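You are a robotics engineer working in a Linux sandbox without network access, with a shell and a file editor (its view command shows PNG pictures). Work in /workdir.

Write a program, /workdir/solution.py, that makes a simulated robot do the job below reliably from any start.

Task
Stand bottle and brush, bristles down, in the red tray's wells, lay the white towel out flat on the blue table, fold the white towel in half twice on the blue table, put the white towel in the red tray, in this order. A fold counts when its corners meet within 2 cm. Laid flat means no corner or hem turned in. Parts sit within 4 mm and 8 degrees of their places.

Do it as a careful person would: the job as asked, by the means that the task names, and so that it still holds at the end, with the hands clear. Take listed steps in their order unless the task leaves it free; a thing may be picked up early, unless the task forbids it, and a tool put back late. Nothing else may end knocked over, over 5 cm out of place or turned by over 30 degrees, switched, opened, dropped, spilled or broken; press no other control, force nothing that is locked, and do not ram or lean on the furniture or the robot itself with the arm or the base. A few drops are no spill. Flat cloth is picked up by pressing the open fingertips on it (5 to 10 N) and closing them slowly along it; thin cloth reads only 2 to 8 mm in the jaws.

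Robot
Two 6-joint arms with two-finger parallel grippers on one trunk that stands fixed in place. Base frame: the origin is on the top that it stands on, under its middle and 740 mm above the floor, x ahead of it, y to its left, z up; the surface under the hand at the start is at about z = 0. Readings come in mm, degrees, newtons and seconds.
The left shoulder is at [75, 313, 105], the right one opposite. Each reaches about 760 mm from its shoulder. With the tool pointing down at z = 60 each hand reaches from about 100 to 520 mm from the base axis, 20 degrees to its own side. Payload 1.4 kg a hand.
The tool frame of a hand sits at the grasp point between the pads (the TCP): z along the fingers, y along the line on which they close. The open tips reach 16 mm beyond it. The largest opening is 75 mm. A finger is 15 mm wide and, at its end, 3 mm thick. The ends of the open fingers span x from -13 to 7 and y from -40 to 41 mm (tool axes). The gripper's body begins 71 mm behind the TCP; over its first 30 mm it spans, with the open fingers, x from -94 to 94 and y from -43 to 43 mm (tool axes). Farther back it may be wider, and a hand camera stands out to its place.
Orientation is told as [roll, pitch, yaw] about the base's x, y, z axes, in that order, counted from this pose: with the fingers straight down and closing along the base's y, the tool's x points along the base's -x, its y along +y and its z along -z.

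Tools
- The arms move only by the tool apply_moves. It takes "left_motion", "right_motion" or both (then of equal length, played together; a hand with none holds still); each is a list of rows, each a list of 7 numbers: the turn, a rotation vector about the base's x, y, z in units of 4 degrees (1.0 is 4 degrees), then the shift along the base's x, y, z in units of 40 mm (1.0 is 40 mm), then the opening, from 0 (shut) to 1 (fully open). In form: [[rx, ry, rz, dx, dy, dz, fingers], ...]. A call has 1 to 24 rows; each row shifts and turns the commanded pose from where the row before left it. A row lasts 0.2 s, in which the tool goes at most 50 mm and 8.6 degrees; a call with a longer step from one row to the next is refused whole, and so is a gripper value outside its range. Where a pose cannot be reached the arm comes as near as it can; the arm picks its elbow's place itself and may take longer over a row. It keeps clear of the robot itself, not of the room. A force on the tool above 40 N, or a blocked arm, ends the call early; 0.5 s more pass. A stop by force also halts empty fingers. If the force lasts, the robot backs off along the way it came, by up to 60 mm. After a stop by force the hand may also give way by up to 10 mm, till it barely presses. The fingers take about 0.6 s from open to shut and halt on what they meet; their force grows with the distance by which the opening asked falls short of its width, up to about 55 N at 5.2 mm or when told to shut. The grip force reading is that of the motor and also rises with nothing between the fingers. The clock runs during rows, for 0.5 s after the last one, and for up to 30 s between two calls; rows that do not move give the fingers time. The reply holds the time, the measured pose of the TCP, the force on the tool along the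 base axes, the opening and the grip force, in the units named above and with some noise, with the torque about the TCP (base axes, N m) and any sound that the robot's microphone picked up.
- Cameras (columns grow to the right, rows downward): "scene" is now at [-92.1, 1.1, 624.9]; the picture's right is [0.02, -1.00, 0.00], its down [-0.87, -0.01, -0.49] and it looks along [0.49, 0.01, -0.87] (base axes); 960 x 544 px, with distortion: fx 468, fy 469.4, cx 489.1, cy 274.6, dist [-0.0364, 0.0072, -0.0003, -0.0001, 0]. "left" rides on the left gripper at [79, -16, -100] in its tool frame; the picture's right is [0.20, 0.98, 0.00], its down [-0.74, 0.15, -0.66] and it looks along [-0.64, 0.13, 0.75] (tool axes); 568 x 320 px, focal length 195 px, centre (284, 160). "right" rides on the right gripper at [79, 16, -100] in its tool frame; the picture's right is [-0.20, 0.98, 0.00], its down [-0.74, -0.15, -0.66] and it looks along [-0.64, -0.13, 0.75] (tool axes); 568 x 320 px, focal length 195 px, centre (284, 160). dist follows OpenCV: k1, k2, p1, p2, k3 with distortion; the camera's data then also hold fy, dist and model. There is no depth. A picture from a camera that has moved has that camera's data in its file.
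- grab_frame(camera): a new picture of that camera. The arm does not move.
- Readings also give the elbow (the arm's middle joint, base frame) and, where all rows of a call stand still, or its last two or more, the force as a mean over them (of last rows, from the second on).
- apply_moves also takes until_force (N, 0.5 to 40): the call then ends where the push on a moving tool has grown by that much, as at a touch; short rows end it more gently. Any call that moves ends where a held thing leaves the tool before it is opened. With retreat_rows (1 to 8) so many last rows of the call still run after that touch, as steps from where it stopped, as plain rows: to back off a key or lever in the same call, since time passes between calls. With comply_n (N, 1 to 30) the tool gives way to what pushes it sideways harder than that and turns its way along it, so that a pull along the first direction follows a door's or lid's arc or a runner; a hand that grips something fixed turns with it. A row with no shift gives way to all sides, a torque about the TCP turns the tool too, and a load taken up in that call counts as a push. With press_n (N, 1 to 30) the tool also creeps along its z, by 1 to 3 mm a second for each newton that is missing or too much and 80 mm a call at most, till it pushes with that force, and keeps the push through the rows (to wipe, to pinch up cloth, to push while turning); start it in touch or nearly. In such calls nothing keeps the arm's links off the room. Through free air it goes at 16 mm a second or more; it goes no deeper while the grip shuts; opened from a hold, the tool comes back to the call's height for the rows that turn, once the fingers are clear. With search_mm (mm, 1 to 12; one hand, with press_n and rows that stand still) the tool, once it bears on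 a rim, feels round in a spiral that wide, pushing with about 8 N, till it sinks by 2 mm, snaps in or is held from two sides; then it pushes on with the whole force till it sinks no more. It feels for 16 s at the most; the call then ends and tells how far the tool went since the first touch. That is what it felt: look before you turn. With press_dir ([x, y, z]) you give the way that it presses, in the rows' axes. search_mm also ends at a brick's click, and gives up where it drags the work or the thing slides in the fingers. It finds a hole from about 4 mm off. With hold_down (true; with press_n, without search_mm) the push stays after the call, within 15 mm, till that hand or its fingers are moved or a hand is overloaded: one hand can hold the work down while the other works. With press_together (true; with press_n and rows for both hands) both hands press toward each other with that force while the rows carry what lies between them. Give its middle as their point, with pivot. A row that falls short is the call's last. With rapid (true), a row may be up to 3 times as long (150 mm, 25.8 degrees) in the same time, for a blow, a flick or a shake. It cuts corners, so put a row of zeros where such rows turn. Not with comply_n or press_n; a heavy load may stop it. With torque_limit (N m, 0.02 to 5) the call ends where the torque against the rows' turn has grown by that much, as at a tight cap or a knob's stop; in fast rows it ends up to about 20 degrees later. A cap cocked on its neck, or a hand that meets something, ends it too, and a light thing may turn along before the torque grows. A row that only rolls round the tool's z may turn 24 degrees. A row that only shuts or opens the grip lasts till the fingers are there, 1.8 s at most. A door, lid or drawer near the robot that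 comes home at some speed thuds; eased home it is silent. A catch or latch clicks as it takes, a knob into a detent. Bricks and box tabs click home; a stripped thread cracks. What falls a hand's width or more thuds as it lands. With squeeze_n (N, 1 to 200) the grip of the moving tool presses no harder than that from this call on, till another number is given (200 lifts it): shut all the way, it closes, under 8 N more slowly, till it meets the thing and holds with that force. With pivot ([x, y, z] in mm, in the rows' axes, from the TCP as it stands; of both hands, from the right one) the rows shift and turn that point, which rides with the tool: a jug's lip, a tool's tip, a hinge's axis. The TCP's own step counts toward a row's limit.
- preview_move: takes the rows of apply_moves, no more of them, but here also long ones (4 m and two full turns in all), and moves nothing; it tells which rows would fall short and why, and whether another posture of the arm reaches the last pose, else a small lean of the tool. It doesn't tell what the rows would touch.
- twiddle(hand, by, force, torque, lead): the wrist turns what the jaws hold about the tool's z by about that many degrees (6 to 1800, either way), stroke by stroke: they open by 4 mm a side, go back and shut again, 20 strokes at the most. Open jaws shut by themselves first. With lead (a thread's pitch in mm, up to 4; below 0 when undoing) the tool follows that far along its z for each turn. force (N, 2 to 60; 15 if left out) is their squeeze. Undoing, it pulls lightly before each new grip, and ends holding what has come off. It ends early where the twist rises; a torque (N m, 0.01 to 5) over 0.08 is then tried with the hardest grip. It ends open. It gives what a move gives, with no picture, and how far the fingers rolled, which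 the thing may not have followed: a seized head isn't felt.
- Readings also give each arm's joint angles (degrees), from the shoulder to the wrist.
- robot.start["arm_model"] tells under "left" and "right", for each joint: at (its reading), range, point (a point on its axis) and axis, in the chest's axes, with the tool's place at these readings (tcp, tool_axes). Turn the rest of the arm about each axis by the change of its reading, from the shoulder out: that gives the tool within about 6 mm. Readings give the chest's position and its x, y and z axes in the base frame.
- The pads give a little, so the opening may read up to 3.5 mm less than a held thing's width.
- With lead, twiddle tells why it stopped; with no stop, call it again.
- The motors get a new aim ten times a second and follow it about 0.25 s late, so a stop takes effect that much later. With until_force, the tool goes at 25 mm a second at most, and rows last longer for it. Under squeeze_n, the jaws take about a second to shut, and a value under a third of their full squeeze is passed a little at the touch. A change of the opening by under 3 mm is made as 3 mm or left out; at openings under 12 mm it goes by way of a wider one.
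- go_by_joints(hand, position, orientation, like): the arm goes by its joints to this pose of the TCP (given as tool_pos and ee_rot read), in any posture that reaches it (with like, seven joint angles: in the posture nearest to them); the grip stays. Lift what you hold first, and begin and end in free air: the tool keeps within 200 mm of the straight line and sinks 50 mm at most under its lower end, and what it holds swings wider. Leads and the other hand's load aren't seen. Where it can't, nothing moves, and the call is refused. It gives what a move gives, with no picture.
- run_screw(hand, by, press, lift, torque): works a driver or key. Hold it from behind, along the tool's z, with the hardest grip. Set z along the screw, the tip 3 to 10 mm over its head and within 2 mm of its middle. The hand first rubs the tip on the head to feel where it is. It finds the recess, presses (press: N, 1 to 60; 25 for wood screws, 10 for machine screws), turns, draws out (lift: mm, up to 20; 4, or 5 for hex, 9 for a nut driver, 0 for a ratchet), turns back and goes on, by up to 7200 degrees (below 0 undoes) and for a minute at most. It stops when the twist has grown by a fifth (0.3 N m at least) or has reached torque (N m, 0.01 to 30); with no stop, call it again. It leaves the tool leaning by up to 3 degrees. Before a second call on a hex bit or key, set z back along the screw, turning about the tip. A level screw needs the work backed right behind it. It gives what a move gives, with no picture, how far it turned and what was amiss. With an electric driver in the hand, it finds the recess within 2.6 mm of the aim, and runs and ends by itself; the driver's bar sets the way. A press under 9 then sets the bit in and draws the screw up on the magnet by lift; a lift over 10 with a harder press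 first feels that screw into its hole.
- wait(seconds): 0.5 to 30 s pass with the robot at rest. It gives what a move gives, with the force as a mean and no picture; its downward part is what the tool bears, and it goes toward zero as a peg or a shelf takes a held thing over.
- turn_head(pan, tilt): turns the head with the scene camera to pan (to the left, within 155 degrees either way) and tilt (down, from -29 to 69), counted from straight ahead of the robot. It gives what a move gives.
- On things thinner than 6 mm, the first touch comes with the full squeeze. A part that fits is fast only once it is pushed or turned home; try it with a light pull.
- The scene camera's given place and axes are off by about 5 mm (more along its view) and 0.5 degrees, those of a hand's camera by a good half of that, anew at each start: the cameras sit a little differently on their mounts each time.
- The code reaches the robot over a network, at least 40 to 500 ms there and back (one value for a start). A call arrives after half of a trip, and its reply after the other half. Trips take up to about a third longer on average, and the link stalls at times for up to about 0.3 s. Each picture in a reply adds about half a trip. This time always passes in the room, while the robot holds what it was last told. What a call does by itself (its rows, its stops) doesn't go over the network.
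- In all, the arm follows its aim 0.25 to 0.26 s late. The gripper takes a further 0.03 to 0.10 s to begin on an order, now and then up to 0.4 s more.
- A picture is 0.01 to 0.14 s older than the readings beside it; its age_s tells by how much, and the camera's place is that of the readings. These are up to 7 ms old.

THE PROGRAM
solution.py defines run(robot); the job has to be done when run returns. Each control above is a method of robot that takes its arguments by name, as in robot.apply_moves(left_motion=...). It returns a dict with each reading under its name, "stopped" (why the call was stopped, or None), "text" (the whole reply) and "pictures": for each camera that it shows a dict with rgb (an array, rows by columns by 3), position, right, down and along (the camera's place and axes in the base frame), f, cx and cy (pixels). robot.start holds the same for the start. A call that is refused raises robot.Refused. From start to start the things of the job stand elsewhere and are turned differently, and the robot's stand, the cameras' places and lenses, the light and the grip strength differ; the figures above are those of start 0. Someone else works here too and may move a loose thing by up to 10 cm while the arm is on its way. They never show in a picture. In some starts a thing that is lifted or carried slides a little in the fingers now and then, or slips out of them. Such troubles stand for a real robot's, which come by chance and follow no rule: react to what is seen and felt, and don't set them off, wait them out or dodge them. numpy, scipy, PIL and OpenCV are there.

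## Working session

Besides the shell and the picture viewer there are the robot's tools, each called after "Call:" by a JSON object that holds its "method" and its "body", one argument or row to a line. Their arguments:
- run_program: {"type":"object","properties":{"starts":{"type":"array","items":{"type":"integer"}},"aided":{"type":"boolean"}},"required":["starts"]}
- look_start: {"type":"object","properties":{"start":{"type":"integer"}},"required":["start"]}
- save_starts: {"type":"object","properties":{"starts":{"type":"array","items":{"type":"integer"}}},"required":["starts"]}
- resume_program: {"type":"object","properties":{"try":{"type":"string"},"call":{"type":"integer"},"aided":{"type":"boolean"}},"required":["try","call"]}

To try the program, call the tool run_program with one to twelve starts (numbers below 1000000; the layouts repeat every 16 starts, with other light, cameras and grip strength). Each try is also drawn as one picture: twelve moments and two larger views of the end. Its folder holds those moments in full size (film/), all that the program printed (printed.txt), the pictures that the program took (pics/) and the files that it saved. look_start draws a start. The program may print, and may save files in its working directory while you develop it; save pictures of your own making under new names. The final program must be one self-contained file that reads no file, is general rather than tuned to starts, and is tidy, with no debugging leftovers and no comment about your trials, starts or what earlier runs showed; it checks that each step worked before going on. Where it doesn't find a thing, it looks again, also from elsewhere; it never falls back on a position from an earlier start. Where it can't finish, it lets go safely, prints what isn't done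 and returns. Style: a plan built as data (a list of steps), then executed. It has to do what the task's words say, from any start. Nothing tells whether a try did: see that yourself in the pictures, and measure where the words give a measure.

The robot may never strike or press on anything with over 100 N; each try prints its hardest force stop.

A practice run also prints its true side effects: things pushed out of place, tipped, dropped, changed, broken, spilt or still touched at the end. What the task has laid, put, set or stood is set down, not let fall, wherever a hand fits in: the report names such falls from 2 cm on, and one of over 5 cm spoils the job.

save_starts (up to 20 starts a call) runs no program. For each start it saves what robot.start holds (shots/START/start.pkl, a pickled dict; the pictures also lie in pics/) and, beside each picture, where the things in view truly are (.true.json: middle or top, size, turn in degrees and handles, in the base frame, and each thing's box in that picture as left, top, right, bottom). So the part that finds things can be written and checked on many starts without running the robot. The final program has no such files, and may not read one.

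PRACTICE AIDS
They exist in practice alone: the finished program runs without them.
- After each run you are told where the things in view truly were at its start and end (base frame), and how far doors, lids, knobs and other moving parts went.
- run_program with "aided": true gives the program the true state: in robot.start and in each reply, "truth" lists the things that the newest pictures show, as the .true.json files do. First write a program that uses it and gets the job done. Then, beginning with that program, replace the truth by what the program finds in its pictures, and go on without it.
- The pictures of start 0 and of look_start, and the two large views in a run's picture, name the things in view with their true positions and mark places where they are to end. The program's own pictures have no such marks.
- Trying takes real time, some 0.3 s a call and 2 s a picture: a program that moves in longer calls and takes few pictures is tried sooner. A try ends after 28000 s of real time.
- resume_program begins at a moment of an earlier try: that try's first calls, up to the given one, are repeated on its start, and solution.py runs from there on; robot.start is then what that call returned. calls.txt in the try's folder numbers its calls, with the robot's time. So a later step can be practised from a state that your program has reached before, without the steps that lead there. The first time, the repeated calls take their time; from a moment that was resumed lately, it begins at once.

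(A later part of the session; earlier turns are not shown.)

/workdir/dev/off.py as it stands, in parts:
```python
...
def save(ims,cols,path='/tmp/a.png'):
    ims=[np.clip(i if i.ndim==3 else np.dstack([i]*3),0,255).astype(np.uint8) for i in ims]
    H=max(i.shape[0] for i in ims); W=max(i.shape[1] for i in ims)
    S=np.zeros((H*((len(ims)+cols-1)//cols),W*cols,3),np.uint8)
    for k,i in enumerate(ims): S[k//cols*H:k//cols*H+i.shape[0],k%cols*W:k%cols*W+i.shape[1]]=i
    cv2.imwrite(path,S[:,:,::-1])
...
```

```bash
cd /workdir; cat src/h_towel.py
```

```text
# ---------------------------------------------------------------- seeing the towel

TOWEL_LENGTH, TOWEL_WIDTH = 420.0, 295.0


class Towel:
    """The towel's outline on the table, clockwise from above, as the scene camera sees it."""

    def __init__(self, outline):
        outline = outline[::-1] if cv2.contourArea(outline[:, :2].astype(np.float32), True) > 0 else outline
        self.outline = along_loop(outline, outline[:, :2], 1.0)[0]
        flat = self.outline[:, :2].astype(np.float32)
        self.area = cv2.contourArea(flat)
        self.ahead = heading(wrapped(cv2.minAreaRect(flat)[2], 90))
        self.left = left_of(self.ahead)
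        self.far, self.near = ({hand: self.corner(way * self.ahead + side * self.left)[0]
                                for hand, side in zip(HANDS, (1, -1))} for way in (1, -1))

    def corner(self, direction):
        """The outline's outermost point toward a direction, and the ways along the outline from it."""
        index = int(np.argmax(self.outline @ direction))
        run = lambda steps: np.take(self.outline, index + steps, 0, mode="wrap")
        return (at_height(run(0), 0), *(level(run(way * 110) - run(way * 20)) for way in (1, -1)))

    def edge(self, inside, direction):
        """Where the outline lies from a point within it toward a direction."""
        offsets = self.outline - at_height(inside, self.outline[0, 2])
        beside = (abs(offsets @ left_of(direction)) < 12) & (offsets @ direction > 0)
        if not beside.any():
            raise Trouble("the towel has not the shape that it should have")
        return at_height(inside, 0) + direction * np.median(offsets[beside] @ direction)

    def moved(self, shift):
        return Towel(self.outline + shift)

    def lengths(self):
        """From left to right, at the near and at the far edge."""
        return np.array([span(row["left"] - row["right"]) for row in (self.near, self.far)])

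    def depths(self):
        """From near to far, at the left and at the right end."""
        return np.array([span(self.far[hand] - self.near[hand]) for hand in HANDS])

    def measures(self, length, depth):
        """Whether the outline has about this size; a bulging crease looks wider than it is."""
        excess = np.r_[self.lengths() - length, self.depths() - depth]
        return bool(np.all((excess > -30) & (excess < 42)))

    def is_flat(self):
        """A turned-in corner or hem, or a ruck, shortens a side or takes from the area."""
        return (self.area > 0.957 * TOWEL_LENGTH * TOWEL_WIDTH and max(np.ptp(self.lengths()), np.ptp(self.depths())) < 20
                and 0.95 < self.depths().min() / self.lengths().max() * TOWEL_LENGTH / TOWEL_WIDTH < 1.1)


def find_towel(view, table, arms=()):
    """The largest white patch on the table; arms are points along the upper arms, which are white too."""
    white = view.mask("white") * (view.light > 0.25)
    for point in arms:
        radius = 42 * view.focal[0] / max((point - view.origin) @ view.axes[2], 100)
        cv2.circle(white, tuple(int(pixel) for pixel in view.project(point)), int(radius), 0, -1)
    points = grid(table[0] + [40, 2], table[1] + [25, 0], 1.0, 5)
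    bright = cv2.morphologyEx((sample(white, view.project(points)) > 0.5).astype(np.uint8), cv2.MORPH_OPEN, np.ones((5, 5)))
    padded = cv2.morphologyEx(np.pad(bright, 20), cv2.MORPH_CLOSE, cv2.getStructuringElement(cv2.MORPH_ELLIPSE, (17, 17)))
    patches = blobs(padded[20:-20, 20:-20], 8000)
    if not patches:
        return None
    contour = max(cv2.findContours(patches[0].astype(np.uint8), cv2.RETR_EXTERNAL, cv2.CHAIN_APPROX_NONE)[0], key=len)
    contour = cv2.approxPolyDP(contour, 1.0, True)[:, 0]
    return Towel(points[contour[:, 1], contour[:, 0]])


def survey_towel(cell, hands=HANDS):
    """The towel as it is seen with these hands parked."""
    cell.park(hands)
    arms = [point for hand in hands for point in np.linspace(ARM_FOOT[hand] + 105 * UP, cell.rig.now[hand + "_elbow"], 20)]
    return cell.survey(lambda view: find_towel(view, cell.table, arms), "towel", park=False)


def still_there(cell, towel):
    """Make sure that the bare table does not show where the towel lay."""
    view, ways = cell.look("scene"), np.roll(towel.outline, -12, 0) - np.roll(towel.outline, 12, 0)
    inside = towel.outline[None] - 9 * np.array([left_of(level(way)) for way in ways])
    bare = sample(view.mask("table") * (1 - view.mask("white")) * (view.light > -0.35), view.project(inside))
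    NOTE('still there', round(float(bare.mean()), 3))  #D
    if bare.mean() > 0.12:
        raise Trouble("the towel has been moved")


def packet_end(cell):
    """The y, in the tray's axes, at which the white of the packet begins."""
    view, points = cell.look("scene"), grid((-60, -230), (60, -60), 2.0, 18)
    white = sample(view.mask("white"), view.project(cell.tray[0] + points @ cell.tray[1].T)) > 0.5
    white = cv2.morphologyEx(white.astype(np.uint8), cv2.MORPH_OPEN, np.ones((5, 5)))
    return points[white.mean(1) > 0.25, 0, 1].min(initial=-60)


def corner_seen(cell, hand, guess, ahead, inward):
    """The end of the far hem near a guess, as a hand sees it."""
    view, points = cell.look(hand), grid(guess - 50, guess + 50, 0.5, 4 + sag(cell.rig.rotation(hand)))
    white = view.mask("white")
    hem = sample(white, view.project(points)) * sample(view.mask("table") * (1 - white), view.project(points + 6 * ahead))
    patches = blobs(cv2.morphologyEx((hem > 0.5).astype(np.uint8), cv2.MORPH_OPEN, np.ones((3, 3))), 150)
    if not patches:
        return guess
    corner = at_height(points[patches[0]][np.argmax(points[patches[0]] @ (ahead - inward))], 0)
    NOTE('corner', hand, guess, corner - guess)  #D
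    return corner if abs(corner - guess).max() < 45 else guess


def end_beyond_fingers(cell, across):
    """How far the cloth under the right hand's fingertips reaches beyond them."""
    view, steps = cell.look("right"), np.arange(-8, 45, 0.5)
    points = at_height(cell.rig.fingertips("right"), 8) + steps[:, None, None] * across \
        - np.arange(4, 14)[:, None] * left_of(across)
    bare = np.mean(sample(view.red - view.blue, view.project(points)) < 0.25, 1) > 0.5
    if not bare.any():
        raise Trouble("the towel's end is not where it was")
    return steps[bare].min()


def seen_by_hand(cell, hand, towel, spot, least=0.72):
    """Where a spot of the towel's outline lies for a hand, and by how much that hand must turn to be true to it."""
    view, half, slack = cell.look(hand), 70, 40
    marks = view.mask("white") - view.mask("table") * (1 - view.mask("white"))
    around = grid(spot - half - slack, spot + half + slack - 0.5, 1.0, 0)
    known = np.where(over_table(around, cell.table, 4), -1, around[..., 1] < cell.table[0, 1] - 14).astype(np.float32)
    cv2.fillPoly(known, [np.round(towel.outline[:, :2] - around[0, 0, :2]).astype(np.int32)], 1)
    window = grid((-half, -half), (half, half), 1.0, 4)
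    weight = np.exp(-np.sum(window[..., :2] ** 2, 2) / 2 / 34 ** 2)
    steps = -grid((-slack, -slack), (slack + 1, slack + 1), 1.0, 0)
    seen = spot
    for _ in range(2):
        fits = []
        for twist in range(-10, 11, 2):
            points = seen + window @ turn(UP * twist).T
            patch = (sample(marks, view.project(points)) * weight).astype(np.float32)
            match = cv2.matchTemplate(known, patch, cv2.TM_CCORR) / (abs(patch).sum() + 1e-6)
            places = seen + steps @ turn(UP * twist).T
            merit = match - 3e-5 * np.sum((places - spot) ** 2, 2) - 1e-4 * twist ** 2
            best = np.unravel_index(np.argmax(merit), merit.shape)
            fits.append((merit[best], match[best], places[best], twist))
        _, agreement, seen, twist = max(fits, key=lambda fit: fit[0])
    NOTE('hand sees', hand, spot, seen - spot, twist, round(agreement, 2))  #D
    if agreement < least:
        raise Trouble("the towel is not where it was")
    tool = at_height(cell.rig.position(hand), 0)
    return tool + turn(-UP * twist) @ (seen - tool), twist
```

```bash
cd /workdir; cat src/i_cloth.py
```

```text
# ---------------------------------------------------------------- handling the towel

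# The opening to begin with, the inner fingertip's depth from the hem, the fingers' tilt toward the cloth, the push,
# and how well the hand's picture has to agree with the towel's outline.
Pinch = namedtuple("Pinch", "gap depth tilt force agreement")
FINE_PINCH, FIRM_PINCH = Pinch(32, 17, 17, 4, 0.72), Pinch(34, 18, 12, 5, 0.72)
MIDDLING_PINCH, DEEP_PINCH = Pinch(42, 27, 9, 5, 0.68), Pinch(50, 34, 10, 7, 0.5)
INWARD = {"left": -1, "right": 1}


def lowest_tip(rotation, gap):
    """How far the lower fingertip lies under the tool's point."""
    return abs(rotation[2, 1]) * gap / 2 - rotation[2] @ BETWEEN_TIPS


def tool_pose(hand, tips, rotation):
    """The pose that has the fingertips at a point, with the rotation or as near to it as the arm allows."""
    rotation = within_reach(hand, tips - rotation @ BETWEEN_TIPS + 8 * UP, rotation)
    return tips - rotation @ BETWEEN_TIPS, rotation


def touch_down(rig, hand, force):
    rig.nudge({hand: UP * (lowest_tip(rig.rotation(hand), rig.gap[hand]) + 5 - rig.position(hand)[2])},
              pace=6, until_force=12)
    rig.press([hand], force)
    if rig.position(hand)[2] - lowest_tip(rig.rotation(hand), rig.gap[hand]) > 26:
        raise Trouble("the fingers have not come down to the table")


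def pinch(cell, hand, towel, spot, aside, inward, yaw, style, hover=30.0, trust=(40, 40), error=0.0):
    """Pinch up the hem at aside from a spot of the outline; gives what seen_by_hand made of that spot.

    The spot is moved by the error already known, then by the hand's own sighting: by trust at most, along the hem
    and across it.
    """
    rig, spot = cell.rig, spot + error
    place = at_height(spot + aside + inward * style.depth / 2, hover + 25)
    outward = level(place - ARM_FOOT[hand])

    def pose(spot, twist):
        rotation = leaned(hand, place + 12 * outward, pointing(facing(yaw + twist), inward, style.tilt),
                          outward - min(outward @ inward, 0) * inward)
        if rotation is None:
            raise Trouble("the towel is out of reach")
        inner_tip = rotation @ (BETWEEN_TIPS + [0, np.sign(rotation[:, 1] @ inward) * style.gap / 2, 0])
        return at_height(spot + aside + inward * style.depth - turn(-UP * twist) @ inner_tip,
                         hover + lowest_tip(rotation, style.gap)), rotation

    rig.travel({hand: pose(spot, 0)}, gap=style.gap)
    rig.settle({hand: pose(spot, 0)[0]}, 4.0)
    if all(rig.gap.values()):
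        still_there(cell, towel)
    seen, twist = seen_by_hand(cell, hand, towel.moved(error), spot, style.agreement)
    spot = spot + sum(way * np.clip((seen - spot) @ way, -most, most) for way, most in zip((left_of(inward), inward), trust))
    rig.go(hand, *pose(spot, twist), pace=20)
    rig.settle({hand: pose(spot, twist)[0]}, 1.5)
    touch_down(rig, hand, style.force)
    SHOW('pressed', [hand])  #D
    count, still = int(style.gap / 8), (0 * UP, 0 * UP)
    closing = [(0 * UP, inward * 0.45 * style.gap / count, style.gap * (1 - row / count)) for row in range(1, count + 1)]
    rig.play({hand: [(*still, style.gap)] * 2 + closing + [(*still, 0)] * 3},
             press_n=style.force, press_dir=[0, 0, -1], squeeze_n=200)
    rig.fingers([hand], 0)
    rig.lift_off([hand])
    SHOW('pinched', [hand])  #D
    still_holding(rig, [hand])
    return spot, twist


def carry(rig, paths, pace):
    if not rig.move(paths, pace=pace):
        raise Trouble("a hand was stopped while it carried the towel")
    still_holding(rig, paths)


def slide(cell, towel, spots, ways):
    """Press on the cloth at a spot for each hand and slide it along the table."""
    rig, hovers = cell.rig, {}
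    for hand, yaw in zip(HANDS, (-120, -45)):
        farther = max(spots[hand], spots[hand] + ways[hand], key=lambda spot: span(spot - ARM_FOOT[hand]))
        hovers[hand] = tool_pose(hand, spots[hand] + 40 * UP, tool_pose(hand, farther + 40 * UP, facing(yaw))[1])
    rig.travel(hovers, gap=16)
    rig.settle({hand: hovers[hand][0] for hand in HANDS}, 4.0)
    still_there(cell, towel)
    for hand in HANDS:
        rig.nudge({hand: UP * (12 - rig.fingertips(hand)[2])}, pace=6, until_force=12)
    rig.press(HANDS, 5)
    SHOW('slide')  #D
    rig.nudge(ways, pace=12, press_n=5, press_dir=[0, 0, -1])
    SHOW('slid'); NOTE('ways', *ways.values())  #D
    rig.lift_off(HANDS)
    rig.shift(HANDS, 40 * UP, pace=20)


def towel_lane(cell, margin=23):
    """The y of the towel's left and right end where it lies between the tray and the blue table's right edge."""
    right = cell.table[0, 1] + margin
    return {"left": right + TOWEL_LENGTH, "right": right}


def nearest_hem(y, spare=0.0):
    """The least x at which the right hand can still work at a hem, with so much room to spare."""
    return max(172.0 + spare, ARM_FOOT["right"][0] + np.sqrt(max((150 + spare) ** 2 - (y - ARM_FOOT["right"][1]) ** 2, 0)))


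# ---------------------------------------------------------------- laying it flat

def take_long_edge(cell, towel):
    """Pull the towel's left edge straight by its far corner, then take its near corner too."""
    rig = cell.rig
    corner, _, back = towel.corner(heading(45))
    pinch(cell, "right", towel, corner, 40 * back, left_of(back), bearing(-back), DEEP_PINCH, hover=40, trust=(10, 10))
    start = rig.position("right")
    pulled = np.array([615.0, min(start[1], -110.0), 60.0])
    trailing = towel.corner(heading(140))[0]
    trailing = pulled + min(span(trailing - pulled), 385) * level(trailing - pulled)
    edge = -np.degrees(np.arcsin(np.clip((trailing[1] + 220) / 350, 0.5, 0.75)))
    swung = at_height(trailing + 350 * heading(edge), 70)
    carry(rig, {"right": [(start + 25 * UP, rig.rotation("right")), (pulled, facing(0)), (swung, facing(-30))]}, 15)

    for _ in range(5):
        towel = survey_towel(cell, ["left"])
        corner, _, short_edge = towel.corner(heading(edge + 140))
        crowding = corner[1] + 45 - cell.in_tray([0, -165, 0])[1]
        if crowding > 0:
            carry(rig, {"right": [(rig.position("right") + heading(-62) * (1.6 * crowding + 15), facing(-30))]}, 15)
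            continue
        try:
            pinch(cell, "left", towel, corner, 14 * left_of(short_edge), short_edge, bearing(short_edge) + 90, DEEP_PINCH)
            return
        except Trouble:
            rig.withdraw(["left"])
    raise Trouble("the towel's second corner could not be taken")


def take_near_corners(cell, towel, ahead, styles):
    """Pinch both near corners with the first style that holds; gives where each hand saw its corner, and its twist."""
    sightings = {}
    for hand, aside in zip(HANDS, (-13, 17)):
        for style in styles:
            try:
                sightings[hand] = pinch(cell, hand, towel, towel.near[hand], aside * left_of(ahead), ahead,
                                        bearing(ahead) - 90, style)
                break
            except Trouble:
                if cell.rig.gap[hand] or style is styles[-1]:
                    raise
                cell.rig.withdraw([hand])
    return sightings


def lay_towel(cell, margins, lag):
    """Hang the towel up by the held edge and lay it down away from the robot, the left hand behind by lag.

    The loose hem is first dragged a little way, which pulls it out where it has landed tucked under.
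    """
    rig, lane = cell.rig, towel_lane(cell)
    rows = {hand: lane[hand] + INWARD[hand] * margins[hand] for hand in HANDS}
    nearest = next(x for x in range(185, 300, 5)
                   if leaned("right", np.array([x, rows["right"], 325]), facing(-90)) is not None)
    hung = {"left": np.array([nearest - lag, rows["left"], 325]), "right": np.array([nearest, rows["right"], 325])}

    held = {hand: rig.position(hand) for hand in HANDS}
    yaws = {hand: yaw_of(rig.rotation(hand)) for hand in HANDS}
    first, last = (points["right"] - points["left"] for points in (held, hung))
    centre, goal = held["left"] + first / 2, np.array([340, hung["left"][1] + last[1] / 2, 325])
    paths = {hand: [] for hand in HANDS}
    for share in np.arange(1, 9) / 8:
        half = heading(bearing(first) * (1 - share) + bearing(last) * share) \
            * (span(first) * (1 - share) + span(last) * share) / 2
        point = centre + (goal - centre) * [share, share, share ** 0.6]
        for hand in HANDS:
            paths[hand].append((point + INWARD[hand] * half, facing(yaws[hand] * (1 - share) - 90 * share)))
    carry(rig, paths, 25)

    cell.look('scene')  #D
    stations = (60, 330), (0, 325), (5, 288), (45, 271), (103, 256), (148, 216), (203, 153), (256, 88), (296, 48), (328, 35)
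    carry(rig, {hand: [(at_height(hung[hand] + [x, 0, 0], z), facing(-90)) for x, z in stations] for hand in HANDS}, 19)
    SHOW('laid')  #D
    rig.fingers(HANDS, 45, rows=2)
    rig.shift(HANDS, [22, 0, 5], 70 * UP, pace=14)


def smooth_towel(cell, towel):
    """Draw the towel square and taut by two corners."""
    lane, nearest = towel_lane(cell), min(corner[0] for corner in towel.near.values())
    least = nearest_hem(lane["right"], 16)
    if nearest > least + 8:
        corners, outward, x = towel.near, -towel.ahead, max(min(nearest - 35, 220), least)
    else:
        corners, outward = towel.far, towel.ahead
        x = min(max(max(corner[0] for corner in towel.far.values()) + 20, least + TOWEL_WIDTH + 10), 535)
    slide(cell, towel, {hand: corners[hand] - 30 * outward + 32 * INWARD[hand] * towel.left for hand in HANDS},
          {hand: np.array([x, lane[hand] - 4 * INWARD[hand], 0]) - corners[hand] for hand in HANDS})


def flatten_towel(cell):
    """Spread a crumpled towel; smooth one that is laid out, or turn it over where smoothing is not enough."""
    towel = survey_towel(cell)
    spread, before, cell.towel_was = towel.area / TOWEL_LENGTH / TOWEL_WIDTH, cell.towel_was, None
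    if spread < 0.78 or towel.lengths().min() < 0.8 * TOWEL_LENGTH:
        take_long_edge(cell, towel)
        lay_towel(cell, {"left": 18, "right": 36}, 55 if cell.rig.opening("left") > 3.9 else 12)
        cell.towel_was = "laid"
    elif before == "smoothed" and not towel.is_flat() or before == "laid" and spread < 0.93:
        take_near_corners(cell, towel, towel.ahead, (MIDDLING_PINCH, DEEP_PINCH))
        lay_towel(cell, {"left": 12, "right": 12}, 5)
        cell.towel_was = "laid"
    else:
        smooth_towel(cell, towel)
        cell.towel_was = "smoothed"


def towel_lies_flat(cell):
    """Flat, all on the blue table, and with room for a hand at both near corners."""
    towel = survey_towel(cell)
    NOTE('flat', towel.lengths(), towel.depths(), towel.is_flat(), round(towel.area / TOWEL_LENGTH / TOWEL_WIDTH, 3))  #D
    return towel.is_flat() and over_table(towel.outline, cell.table, 3).all() and abs(bearing(towel.ahead)) < 5 \
        and towel.near["left"][1] < cell.in_tray([0, -165, 0])[1] - 18 \
        and towel.near["right"][0] > nearest_hem(towel.near["right"][1], 6)


# ---------------------------------------------------------------- folding and stowing it

def fold_away(cell):
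    """First fold: both hands lay the near corners on the far ones.

    They stop short by the lip that unrolls from the fingers. The upper layer is laid a little to the right,
    for it comes out longer on the inside of the second fold.
    """
    rig, towel = cell.rig, survey_towel(cell)
    ahead = level(sum(towel.far.values()) - sum(towel.near.values()))
    inward = {hand: INWARD[hand] * left_of(ahead) for hand in HANDS}
    offsets = {"left": 27 * inward["left"] - 13 * ahead, "right": 11 * inward["right"] - 10.5 * ahead}
    room = min(towel.near["right"][0] - nearest_hem(towel.near["right"][1]), towel.near["left"][0] - 160)
    pull = -ahead * np.clip(room, 8, 85)
    starts, far, twists = {}, {}, {}
    for hand, (near, twists[hand]) in take_near_corners(cell, towel, ahead, (FINE_PINCH, FIRM_PINCH, MIDDLING_PINCH)).items():
        starts[hand] = near + (offsets[hand] @ inward[hand]) * inward[hand] + pull
        far[hand] = towel.far[hand] + near - towel.near[hand] + pull
        NOTE('held', hand, rig.fingertips(hand) - near)  #D
    cell.look('scene')  #D

    def pose(hand, share, z):
        tips = at_height(starts[hand] + share * (far[hand] + offsets[hand] - starts[hand]), z)
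        position, rotation = tool_pose(hand, tips, facing(bearing(ahead) - 90 + twists[hand]))
        return position + UP * share * sag(rotation), rotation

    def arc(*stations):
        return {hand: [pose(hand, *station) for station in stations] for hand in HANDS}

    def sight():
        """Follow the far corners; gives by how much the fingertips miss their marks."""
        far.update({hand: corner_seen(cell, hand, far[hand], ahead, inward[hand]) for hand in HANDS})
        return max(abs((far[hand] + offsets[hand] - rig.fingertips(hand)) @ ahead) for hand in HANDS)

    def close_in(share, z, within):
        carry(rig, arc((share, z)), 10)
        rig.settle({hand: pose(hand, share, z)[0] for hand in HANDS}, within)

    carry(rig, arc((0.0, 16)), 8)
    SHOW('pulled'); cell.look('scene')  #D
    carry(rig, arc((0.08, 45), (0.28, 88), (0.5, 103), (0.7, 84), (0.8, 58), (0.86, 44)), 16)
    sight()
    close_in(0.965, 30, 2.0)
    sight()
    close_in(1.0, 20, 1.5)
    if sight() > 1.5:
        NOTE('chase')  #D
        carry(rig, arc((1.0, 34)), 10)
        close_in(1.0, 20, 1.2)
    SHOW('over'); NOTE('tips', rig.fingertips('left'), rig.fingertips('right')); cell.look('left'); cell.look('right'); cell.look('scene')  #D
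    rig.play({hand: [(0 * UP, 4 * ahead, gap) for gap in (14, 28)] for hand in HANDS})
    rig.shift(HANDS, 14 * ahead + 6 * UP, 70 * UP, pace=12)


def folded_to(cell, length, depth):
    towel = survey_towel(cell)
    NOTE('size', towel.lengths(), towel.depths())  #D
    return towel.measures(length, depth)


def draw_strip(cell):
    """Slide the folded strip in line with the tray, with room for a hand between them."""
    towel, lane = survey_towel(cell), towel_lane(cell, 18)
    length, back = towel.lengths().mean(), towel.depths().mean() / 2 - 38
    ends = {hand: (towel.near[hand] + towel.far[hand]) / 2 for hand in HANDS}
    goals = {hand: np.array([cell.tray[0][0] - 3, lane["right"] + length * (hand == "left"), 0]) for hand in HANDS}
    along = level(ends["left"] - ends["right"])
    spots = {hand: ends[hand] + 60 * INWARD[hand] * along + back * left_of(along) for hand in HANDS}
    slide(cell, towel, spots, {hand: goals[hand] + [-back, 60 * INWARD[hand], 0] - spots[hand] for hand in HANDS})


def strip_in_line(cell):
    towel = survey_towel(cell)
    ends = {hand: (towel.near[hand] + towel.far[hand]) / 2 for hand in HANDS}
    NOTE('in line', *ends.values())  #D
    return towel.measures(TOWEL_LENGTH, TOWEL_WIDTH / 2) and all(abs(end[0] - cell.tray[0][0]) < 24 for end in ends.values()) \
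        and ends["left"][1] < cell.in_tray([0, -165, 0])[1] - 36 and over_table(towel.outline, cell.table, 0).all()


def fold_across(cell):
    """Second fold: the right hand lays the strip's left end on its right end, crease on crease."""
    rig, towel = cell.rig, survey_towel(cell)
    across = level(towel.far["right"] + towel.near["right"] - towel.far["left"] - towel.near["left"])
    ahead, grip = left_of(across), 80
    marks, middles = {}, {}
    for hand, outward in (("left", -across), ("right", across)):
        crease = towel.edge(towel.near[hand] + 40 * ahead - 35 * outward, -ahead)
        marks[hand], middles[hand] = (towel.edge(crease + depth * ahead, outward) for depth in (20, grip))

    def pose(tips, twist, tilt, lean=0.0):
        return tool_pose("right", tips, pointing(pointing(facing(bearing(ahead) + twist), ahead, lean), -across, tilt))

    def sight(end, tilt):
        rig.travel({"right": pose(marks[end] + 10 * ahead + 36 * UP, 0, tilt)}, gap=12)
        seen, twist = seen_by_hand(cell, "right", towel, marks[end])
        return seen - marks[end], twist

    def reach(tips, twist):
        rig.go("right", *pose(tips, twist, 40), pace=10)
        rig.settle({"right": pose(tips, twist, 40)[0]}, 1.2)

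    end_error, last_twist = sight("right", 40)
    target, last_twist = middles["right"] + end_error - 2 * ahead - 9 * across + 26 * UP, last_twist - 7
    reach(target, last_twist)
    beyond = end_beyond_fingers(cell, across)
    NOTE('dry', beyond, rig.fingertips('right') - target)  #D
    target = target + across * ((rig.fingertips("right") - target) @ across + beyond - 9)
    error = sight("left", -MIDDLING_PINCH.tilt)[0]
    source, twist = pinch(cell, "right", towel, middles["left"], 0 * UP, across, bearing(ahead), MIDDLING_PINCH,
                          hover=34, trust=(0, 20), error=error)
    start, lean = rig.fingertips("right"), max(np.degrees(np.arcsin(rig.rotation("right")[:, 2] @ ahead)) - 3, 0)
    target = target + ahead * (0.6 * lean + 0.4 * (source - middles["left"] - end_error) @ ahead)
    NOTE('held', start - source); cell.look('scene')  #D

    def arc(*stations):
        return {"right": [pose(at_height(start + share * (target - start), z), twist + share * (last_twist - twist), tilt, lean)
                          for share, z, tilt in stations]}

    carry(rig, arc((0.08, 62, -8), (0.28, 127, 0), (0.5, 156, 15), (0.7, 137, 30), (0.86, 96, 40), (0.94, 56, 40)), 16)
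    SHOW('short', ['right']); cell.look('scene'); cell.look('right')  #D
    carry(rig, arc((1.0, 26, 40)), 10)
    rig.settle({"right": arc((1.0, 26, 40))["right"][0][0]}, 1.2)
    with suppress(Trouble): NOTE('beyond', end_beyond_fingers(cell, across))  #D
    SHOW('over', ['right']); NOTE('tips', rig.fingertips('right'), target); cell.look('right'); cell.look('scene')  #D
    rig.fingers(["right"], 22, rows=2)
    rig.shift(["right"], 25 * across + 15 * UP, 10 * across + 55 * UP, pace=12)


def scoop_crease(cell, towel, crease):
    """Slide the left hand's lower finger under the packet's crease and close on all its layers."""
    rig, inward, gap = cell.rig, -towel.left, 54
    rotation = pointing(facing(bearing(towel.ahead)), inward, 63)
    hover = crease - 25 * inward + 25 * UP - rotation @ (BETWEEN_TIPS + [0, gap / 2, 0])
    rig.travel({"left": (hover, rotation)}, gap=gap)
    rig.settle({"left": hover}, 2.5)
    still_there(cell, towel)
    touch_down(rig, "left", 4)
    floor = rig.position("left")[2]
    rig.lift_off(["left"], 2)
    rig.nudge({"left": 22 * inward}, pace=7.5)
    rig.bear_down("left", 2, floor + 2.5, rows=4)
    rig.nudge({"left": 15 * inward + 2 * UP}, pace=5)
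    SHOW('under', ['left']); cell.look('left')  #D
    rig.play({"left": [(0 * UP, -1.2 * UP * (20 < opening < 46), opening) for opening in (*range(gap - 4, 20, -4), 14, 7, 0, 0)]})


def nip_crease(cell, crease):
    """Take the packet's crease from above, as is needed where it lies by or in the tray."""
    rig = cell.rig
    if cell.from_tray(crease)[1] > 70:
        raise Trouble("no hand fits between the towel and the wells")
    rig.travel({"left": tool_pose("left", crease + cell.tray_shift + [0, -10, 80], facing(0))}, gap=44)
    rig.nudge({"left": -55 * UP}, pace=6, until_force=12)
    rig.press(["left"], 5, rows=10)
    rig.fingers(["left"], 0, rows=7, press_n=5, press_dir=[0, 0, -1])
    rig.fingers(["left"], 0, rows=2)


def stow_towel(cell):
    """Take the packet by its crease and draw it over the rim into the tray, until its open end is inside too."""
    rig, towel = cell.rig, survey_towel(cell)
    crease = towel.edge((sum(towel.near.values()) + sum(towel.far.values())) / 4, towel.left)
    if cell.from_tray(crease)[1] < -320:
        scoop_crease(cell, towel, crease)
    else:
        nip_crease(cell, crease)
    rig.lift_off(["left"])
    SHOW('crease', ['left']); cell.look('scene'); cell.look('left')  #D
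    still_holding(rig, ["left"])

    def poses(*stations):
        return [(cell.in_tray([0, y, z]) + cell.tray_shift, pointing(facing(0), heading(-90), tilt))
                for y, z, tilt in stations if y > min(cell.from_tray(crease)[1], 10)]

    lifted = rig.position("left") + [0, 25, 28], pointing(rig.rotation("left"), heading(90), 13)
    carry(rig, {"left": [lifted] + poses((-250, 85, 35), (-180, 125, 30), (-80, 135, 30))}, 14)
    SHOW('raised', ['left']); cell.look('scene')  #D
    carry(rig, {"left": poses((-20, 108, 30), (20, 75, 15), (42, 46, 0))}, 14)
    more = 0.0
    for _ in range(2):
        more = np.clip(more - 136 - packet_end(cell), more, 40)
        NOTE('more', more)  #D
        carry(rig, {"left": poses((42 + more, 46, -0.6 * more))}, 10)
    SHOW('stowed', ['left']); cell.look('scene')  #D
    rig.fingers(["left"], 36)
    rig.shift(["left"], [0, -10 - more, 90], pace=15)


def towel_in_tray(cell):
    outline = cell.from_tray(survey_towel(cell).outline)
    NOTE('in tray', outline.min(0), outline.max(0))  #D
    return bool(np.all((outline[:, :2] > [-110, -163]) & (outline[:, :2] < [130, 112])))
```

```bash
cd /workdir; cat runs/071_start145/notes.txt | cut -c1-260 | tail -60; ls runs/071_start145 runs/071_start145/pics | head -80
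```

```text
 334.2 corner left [462.7 -25.6   0. ] [ 2.  -0.5  0. ]
 334.2 look 037 right  [[445, -460, 25], [469, -458, 3], [475, -39, 3], [443, -49, 36]] top 36.0 open 0.56
 334.2 corner right [ 463.8 -451.3    0. ] [ 3.  -1.5  0. ]
 340.9 look 038 left  [[466, -462, 16], [472, -458, 3], [476, -40, 3], [455, -51, 28]] top 28.0 open 0.53
 340.9 corner left [464.7 -26.1   0. ] [0.5 1.  0. ]
 340.9 look 039 right  [[466, -462, 16], [472, -458, 3], [476, -40, 3], [455, -51, 28]] top 28.0 open 0.53
 340.9 corner right [ 466.8 -452.8    0. ] [3.5 1.  0. ]
 340.9 chase
 348.6 over L [448.2, -46.4, 42.1] [13.2, -12.5, -88.5] F[3.0, -2.9, 0.5] o1.8 g27.0 R [460.2, -437.5, 34.5] [0.1, -0.2, -86.9] F[0.4, -1.5, 0.3] o2.6 g40.5 
 348.6 tips [452.  -52.6  27.5] [ 460.4 -440.5   18.5]
 352.3 CHECK fold the towel in half
 360.7 look 040 scene  [[468, -459, 15], [472, -458, 3], [476, -40, 3], [466, -50, 15]] top 20.0 open 0.53
 360.7 size [429.7 427.6] [145.2 154.1]
 360.7 STEP draw_strip
 360.7 look 041 scene  [[468, -459, 15], [472, -458, 3], [476, -40, 3], [466, -50, 15]] top 20.0 open 0.53
 375.2 look 042 scene  [[468, -459, 15], [472, -458, 3], [476, -40, 3], [466, -50, 15]] top 20.0 open 0.53
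 375.2 still there 0.0
 381.9 slide L [365.5, -104.3, 21.9] [11.8, -5.1, -120.1] F[2.6, -3.6, 4.1] o16.5 g0.3 R [364.8, -417.9, 21.9] [0.0, -0.3, -44.6] F[0.8, 0.4, 6.3] o15.6 g0.2 
 385.3 slid L [236.3, -102.4, 20.0] [16.9, -5.8, -120.3] F[3.4, -3.3, 5.6] o16.2 g0.1 R [236.3, -409.5, 22.1] [1.8, -3.8, -45.2] F[4.8, -1.4, 8.3] o15.5 g0.0 
 385.3 ways [-146.6   13.9    0. ] [-148.3   13.9    0. ]
 389.6 CHECK draw the folded towel in line with the tray
 399.4 look 043 scene  [[325, -447, 14], [330, -447, 3], [339, -28, 3], [329, -38, 15]] top 19.0 open 0.54
 399.4 in line [264.8 -36.2   0. ] [ 257.  -465.1    0. ]
 399.4 STEP fold_across
 399.4 look 044 scene  [[325, -447, 14], [330, -447, 3], [339, -28, 3], [329, -38, 15]] top 19.0 open 0.54
 408.0 look 045 right  [[325, -447, 14], [330, -447, 3], [339, -28, 3], [329, -38, 15]] top 19.0 open 0.54
 408.0 hand sees right [ 203.1 -460.2    0. ] [-3.7 20.9  0. ] 2 0.86
 414.8 look 046 right  [[325, -447, 14], [330, -447, 3], [339, -28, 3], [329, -38, 15]] top 19.0 open 0.54
 414.8 dry 10.5 [ 0.1 -0.  -0.4]
 421.0 look 047 right  [[325, -447, 14], [330, -447, 3], [339, -28, 3], [329, -38, 15]] top 19.0 open 0.54
 421.0 hand sees right [212.6 -32.6   0. ] [-2.  13.9  0. ] 4 0.99
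 424.8 look 048 scene  [[325, -447, 14], [330, -447, 3], [339, -28, 3], [329, -38, 15]] top 19.0 open 0.54
 424.8 still there 0.0
 424.8 look 049 right  [[325, -447, 14], [330, -447, 3], [339, -28, 3], [329, -38, 15]] top 19.0 open 0.54
 424.8 hand sees right [271.2 -24.5   0. ] [5.  0.3 0. ] 4 0.97
 433.3 pressed R [269.6, -26.7, 22.4] [-9.0, 0.6, 2.6] F[0.5, 1.9, 6.3] o41.5 g0.0 
 439.3 pinched R [266.1, -43.7, 30.9] [-8.8, 1.3, 2.4] F[0.0, -0.6, -0.5] o4.1 g52.3 
 439.3 held [ -2.4 -21.4  15. ]
 447.4 short R [256.6, -420.1, 70.8] [35.3, -5.3, -4.1] F[-1.9, 3.1, -0.3] o4.1 g52.2 
 451.1 over R [255.9, -443.0, 38.4] [38.0, 0.2, -5.1] F[2.3, -1.4, 0.5] o4.1 g52.5 
 451.1 tips [ 259.7 -433.5   25.8] [ 259.1 -433.    26. ]
 455.0 CHECK fold the towel in half again
 459.9 look 050 scene  [[328, -448, 9], [332, -446, 3], [327, -448, 25], [317, -457, 12]] top 37.0 open 0.28
 459.9 size [212.5 222. ] [157.6 147.7]
 459.9 STEP stow_towel
 459.9 look 051 scene  [[328, -448, 9], [332, -446, 3], [327, -448, 25], [317, -457, 12]] top 37.0 open 0.28
 471.4 look 052 scene  [[328, -448, 9], [332, -446, 3], [327, -448, 25], [317, -457, 12]] top 37.0 open 0.27
 471.4 still there 0.0
 487.3 under L [271.0, -272.8, 53.3] [-65.0, -0.4, -1.2] F[-2.7, 6.0, 2.8] o54.4 g0.1 
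 494.1 crease L [269.4, -271.3, 53.3] [-62.9, 0.7, -0.8] F[-0.5, 0.3, -2.0] o9.2 g53.2 
 502.1 raised L [269.4, 114.4, 146.4] [-31.0, -0.7, -0.3] F[2.2, -2.2, 0.2] o8.6 g50.0 
 505.5 look 053 scene  [[316, 71, 14], [319, 58, 7], [323, 84, 27], [304, 73, 20]] top 60.0 open 0.25
 505.5 more 0.0
 507.1 look 054 scene  [[316, 71, 13], [319, 58, 7], [323, 85, 27], [304, 74, 20]] top 57.0 open 0.25
 507.1 more 0.0
 508.7 stowed L [265.7, 241.2, 45.5] [0.1, 0.0, 0.0] F[0.8, 0.1, 1.7] o8.2 g47.8 
 512.2 CHECK put the towel in the tray
 516.8 look 055 scene  [[316, 71, 13], [319, 58, 7], [323, 85, 27], [304, 73, 19]] top 45.0 open 0.27
 516.8 in tray [ -72.2 -138.3    5. ] [100.8  93.7   5. ]
 516.8 STEP end
runs/071_start145:
000_scene.png
001_left.png
002_left.png
003_left.png
004_left.png
005_left.png
006_left.png
007_left.png
008_scene.png
009_scene.png
010_left.png
011_left.png
012_left.png
013_left.png
014_left.png
015_left.png
016_scene.png
017_scene.png
018_scene.png
019_right.png
020_scene.png
021_scene.png
022_scene.png
023_left.png
024_scene.png
025_scene.png
026_scene.png
027_scene.png
028_scene.png
029_scene.png
030_left.png
031_scene.png
032_left.png
033_right.png
034_left.png
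035_right.png
036_left.png
037_right.png
038_left.png
039_right.png
040_scene.png
041_scene.png
042_scene.png
043_scene.png
044_scene.png
045_right.png
046_right.png
047_right.png
048_scene.png
049_right.png
050_scene.png
051_scene.png
052_scene.png
053_scene.png
054_scene.png
055_scene.png
calls.txt
film
film.png
log.pkl
notes.txt
pics
printed.txt
solution.py
trace.txt

runs/071_start145/pics:
000_left.json
000_left.png
000_right.json
000_right.png
000_scene.json
000_scene.png
004_scene.json
004_scene.png
007_left.json
007_left.png
014_left.json
014_left.png
```

```bash
cd /workdir; grep -n -i -E "stop|force" runs/071_start147/calls.txt | head; grep -n -i "stop" runs/071_start147/trace.txt | head; cat dev/dbg2.py; cat dev/mk2.sh dev/final.sh
```

```text
# ---- development hooks
import pickle as _pk, builtins as _bi
np.set_printoptions(suppress=True, precision=1, linewidth=200)
_LOG=[]; _F=[None]; _RIG=[None]
def NOTE(*a):
    if _F[0] is None: _F[0]=open('notes.txt','w')
    _bi.print(f"{_RIG[0].now['clock']:6.1f}",*a,file=_F[0],flush=True)
def SHOW(tag,hs=HANDS):
    n=_RIG[0].now
    NOTE(tag,*[f"{h[0].upper()} {n[h+'_tool_pos']} {n[h+'_ee_rot']} F{n[h+'_contact_force']} o{n[h+'_opening']} g{n[h+'_finger_force']}" for h in hs],(n['stopped'] or '')[:60],*[v for k,v in n.items() if 'reach' in k])
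def _look(self,camera):
    r=self.robot.grab_frame(camera=camera); p=r['pictures'][camera]
    t=r.get('truth'); t=t if isinstance(t,list) or t is None else t['things']
    tag=f'{len(_LOG):03d}'
    cv2.imwrite(f'{tag}_{camera}.png',p['rgb'][:,:,::-1])
    q={k:v for k,v in p.items() if k!='rgb'}
    if camera in HANDS: q['position']=np.array(q['position'])+self.rig.rotation(camera) @ self.camera_offsets[camera]
    _LOG.append((tag,camera,q,{k:v for k,v in self.rig.now.items() if k not in('pictures','text')},t))
    _pk.dump(_LOG,open('log.pkl','wb'))
    self.truth=t; o=''
    for x in t or []:
        if 'towel' in x['name'] and _WATCH[0]=='towel': o+=f" {np.array(x['own_corners']).astype(int).tolist()} top {x['top_z']} open {x['lies_open']}"
        elif _WATCH[0] in x['name']: o+=f" {x['centre']} yaw {x.get('yaw')} tilt {x.get('tilt')}"
    NOTE('look',tag,camera,o)
    return View(dict(q,rgb=p['rgb']))
_WATCH=['bottle']
Cell.look=_look
_init=Rig.__init__
VAR=[0]
def _init2(self,robot): _init(self,robot); _RIG[0]=self; VAR[0]=int(np.asarray(robot.start['pictures']['scene']['rgb'],np.int64).sum()%997 if 'scene' in robot.start.get('pictures',{}) else 0)
Rig.__init__=_init2
_play=Rig.play
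def _play2(self,steps,**k):
    ok=_play(self,steps,**k)
    if not ok: SHOW('CUT',list(steps))
    return ok
Rig.play=_play2
def _truth_line(r):
    t=r.get('truth'); t=t if isinstance(t,list) or t is None else t['things']; o=''
    for x in t or []:
        if 'towel' in x['name'] and _WATCH[0]=='towel': o+=f" {np.array(x['own_corners']).astype(int).tolist()} top {x['top_z']}"
        elif _WATCH[0] in x['name']: o+=f" {x['centre']} yaw {x.get('yaw')} tilt {x.get('tilt')}"
        if x['name']=='red tray' and 'centre' in x: o+=f" tray {x['centre'][:2]}"
    return o
_T=[None]
def _play3(self,steps,**k):
    ok=_play2(self,steps,**k); n=self.now
    if _T[0] is None: _T[0]=open('trace.txt','w')
    _bi.print(f"{n['clock']:6.1f}",*[f"{h[0].upper()} {n[h+'_tool_pos']} {n[h+'_ee_rot']} o{n[h+'_opening']}" for h in steps],'rows',len(next(iter(steps.values()))),k or '',_truth_line(n),file=_T[0],flush=True)
    return ok
Rig.play=_play3
#!/bin/bash
# debug build without extra pictures
cd /workdir; cat src/[a-z]_*.py | sed -E "/#D\$/{s/; cell\.look\('[a-z]+'\)//g; /^ *cell\.look\('[a-z]+'\)  #D/d; /with suppress\(Trouble\): NOTE/d}" > solution.py; cat dev/dbg2.py dev/$1.py >> solution.py; python3 -c "import ast;ast.parse(open('solution.py').read())"; grep -n "look('" solution.py; date
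#!/bin/bash
cd /workdir; python3 - <<'P'
import glob,re
s='\n\n\n'.join(open(f).read().strip('\n') for f in sorted(glob.glob('src/[a-z]_*.py')))
s='\n'.join(l for l in s.split('\n') if not l.endswith('#D')).rstrip('\n')+'\n'
s=re.sub(r'\n{4,}','\n\n\n',s)
open('solution.py','w').write(s)
P
python3 -m pyflakes solution.py; python3 -c "import ast;ast.parse(open('solution.py').read())"; grep -n "NOTE\|SHOW\|_WATCH\|VAR\b\|look('" solution.py; wc solution.py; awk 'length>125' solution.py; date
```

```bash
cd /workdir; python3 - <<'P'
from PIL import Image
import numpy as np
ims=[]
for s,names in ((145,['050','053','055']),(150,None)):
    import glob
    fs=sorted(glob.glob(f'runs/071_start{s}/0*_scene.png'))
    fs=[fs[-6],fs[-3],fs[-1]]
    row=[]
    for i,f in enumerate(fs):
        im=Image.open(f)
        box=(600,150,900,400) if i==0 else (250,150,550,400)
        row.append(np.array(im.crop(box).resize((600,500),Image.LANCZOS)))
    ims.append(np.hstack(row))
Image.fromarray(np.vstack(ims)).save('/tmp/a.png')
P
grep -n "CUT" runs/071_start147/notes.txt runs/071_start146/notes.txt | cut -c1-300; tail -5 runs/071_start147/calls.txt
```

```text
runs/071_start147/notes.txt:137: 403.2 CUT L [297.3, -232.5, 56.7] [-65.4, -1.6, -2.6] F[0.2, -0.9, 0.4] o50.2 g0.1 stopped in row 1 (left hand): the force on the tool passed i
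runs/071_start146/notes.txt:86: 307.9 CUT L [173.1, -22.0, 34.2] [0.9, -0.1, -84.8] F[0.4, 0.9, 0.9] o0.0 g40.0 R [176.5, -426.0, 30.4] [1.5, 0.2, -88.8] F[-0.5, 1.1, -0.5] o2.3 g48.2 stopped in row 9 (left hand): the held thing left the tool; 
runs/071_start146/notes.txt:111: 400.8 CUT R [30.0, -757.1, 185.7] [-0.1, -24.2, -94.1] F[0.2, -0.1, 0.7] o32.4 g0.0 stopped in row 1 (left hand): the held thing left the tool; 
253 419.6 s apply_moves
254 420.8 s apply_moves
255 423.0 s apply_moves
256 427.4 s apply_moves
257 427.6 s grab_frame
```

View /tmp/a.png

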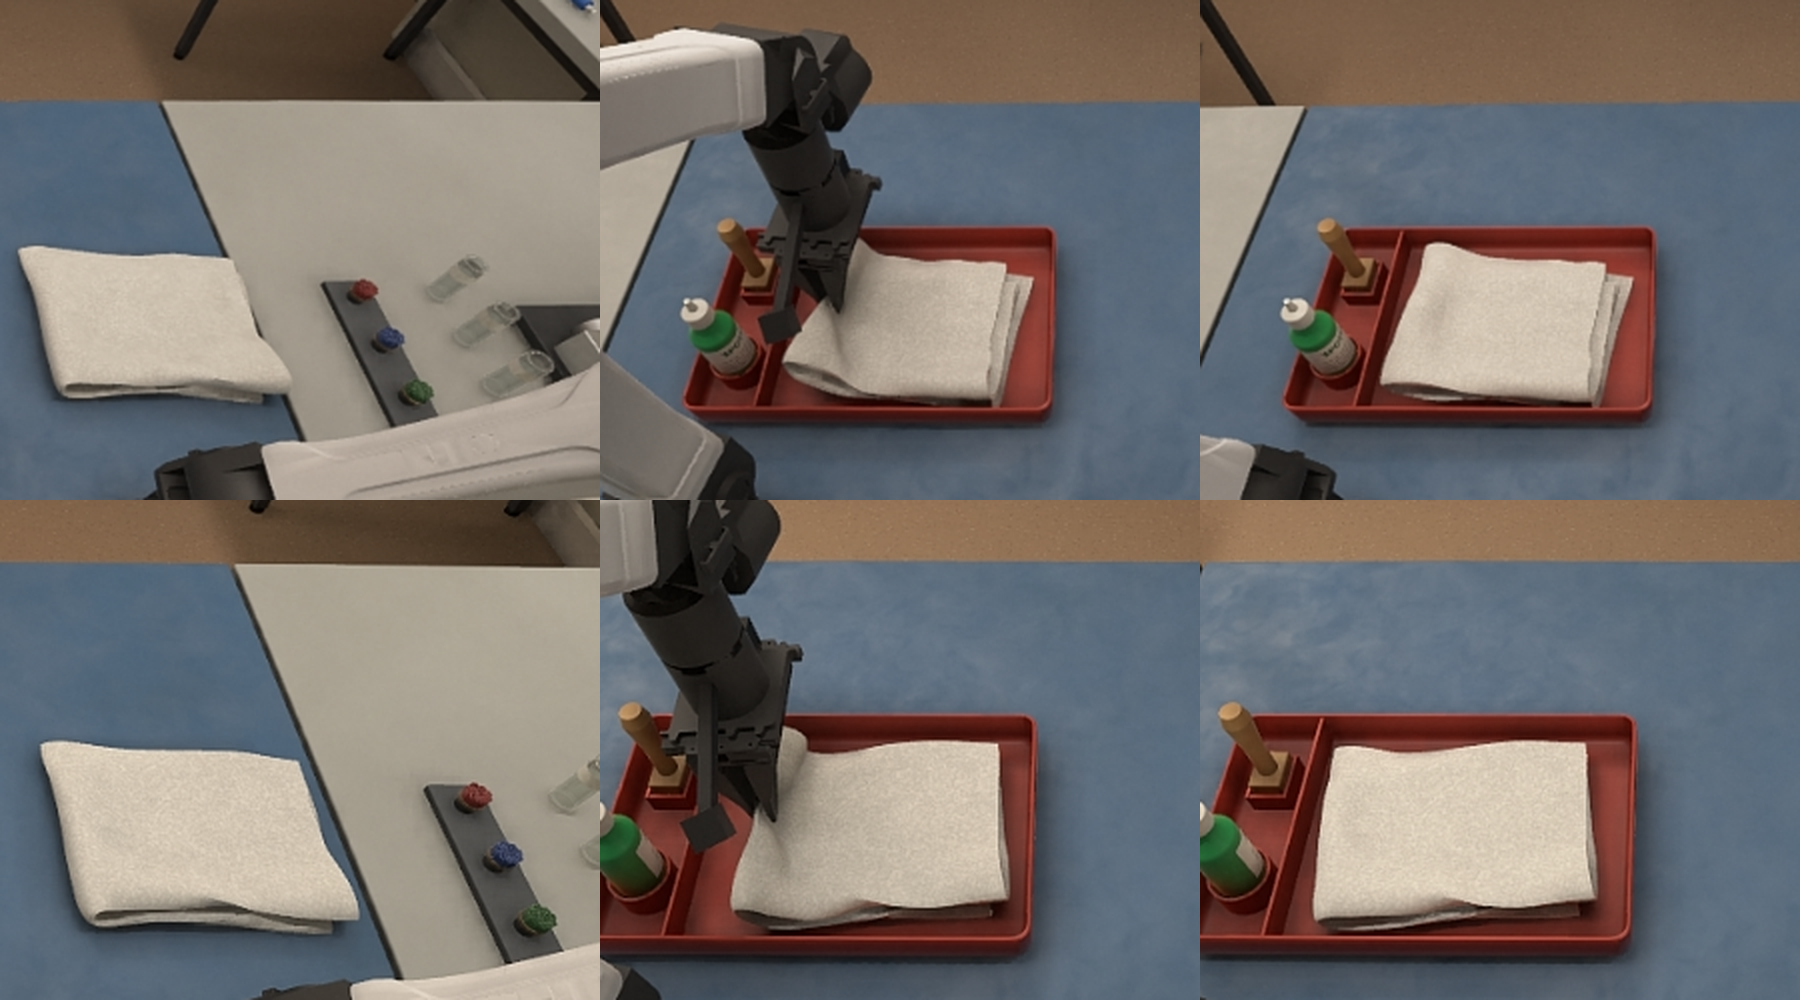

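```bash
cd /workdir; ls runs | cut -c1-3 | uniq -c | tail -32 | tr '\n' ' '; for r in 051 052 053 054 055 056 057 058 059 060; do echo == $r; python3 dev/sum.py $r f2 2>/dev/null | cut -c1-200; done
```

```text
      1 040       1 041       1 042      12 043      12 044       1 045       1 046      12 047      12 048      12 049      12 050       6 051      10 052       1 053       1 054       1 055       1 056       1 057       1 058       1 059       1 060       1 061       1 062       1 063       1 064       1 065       1 066       1 067       1 068       1 069       1 070      12 071 == 051
201 D L(0,-7) R(1,-3) c2 332,-18 c1 326,-438| F2 o4.2 c0(3,-3) c2(-11,4) c3(-6,-2) S16| ST o0.0 c0(2,-3) c2(-10,5) c3(-7,-2) S14 c1 329,-437,3| ST o0.0 c0(3,-3) c2(-10,5) c3(-6,-2) S15 c1 329,-445,3| 
202 D L(2,-8) R(1,-3) c2 334,-13 c1 330,-434| F2 o4.4 c0(1,-3) c2(-17,-10) c3(-17,-19) S25| ST o7.4 c0(0,-8) c2(-14,-16) c3(-12,-20) S23 c1 354,86,7| 
203 D L(-1,8) R(3,-7) c2 334,-87 c1 326,-492| F2 o4.6 c0(1,-6) c2(-6,-15) c3(-3,-13) S16| ST o8.7 c0(4,-3) c2(1,-13) c3(5,-9) S13 c1 338,40,12| stand the bottle in its well: the bottle was stopped on 
205 stand the bottle in its well: the bottle has slipped in the fingers; stand the bottle in its well: the bottle is not to be seen; stand the bottle in its well: the bottle is not to be seen; stand t
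207 D L(2,-12) R(-2,-4) c2 327,85 c1 322,-337| F2 o3.9 c0(-1,-5) c2(-5,4) c3(5,4) S11| ST o8.6 c0(-3,-6) c2(1,7) c3(3,5) S14 c1 345,178,7| 
210 stand the bottle in its well: the bottle has slipped in the fingers; stand the bottle in its well: the bottle is not to be seen; stand the bottle in its well: the bottle is not to be seen; stand t
== 052
  5 stand the bottle in its well: the bottle is not in the fingers
  8 
111 
113 
121 stand the bottle in its well: the bottle is not in the fingers; stand the bottle in its well: the bottle is not to be seen; stand the bottle in its well: the bottle is not to be seen; stand the bo
126 stand the bottle in its well: the bottle is not in the fingers; stand the bottle in its well: the bottle is not to be seen; stand the bottle in its well: the bottle is not to be seen; stand the bo
203 
205 
207 
210 
== 053
== 054
126 
== 055
121 stand the bottle in its well: the bottle is not in the fingers
== 056
205 stand the bottle in its well: the bottle does not hang straight; stand the bottle in its well: the bottle is not where it should be; Not done: stand the bottle in its well
== 057
210 stand the bottle in its well: the bottle is no longer there; stand the bottle in its well: the bottle is not where it should be; Not done: stand the bottle in its well
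== 058
113 stand the brush in its well: the brush is no longer there; stand the brush in its well: the brush is no longer there; Not done: stand the brush in its well
== 059
111 stand the brush in its well: the brush is not where it should be; stand the brush in its well: the brush is no longer there; Not done: stand the brush in its well
== 060
121 stand the brush in its well: the brush is no longer there; stand the brush in its well: the brush is not where it should be; Not done: stand the brush in its well
```

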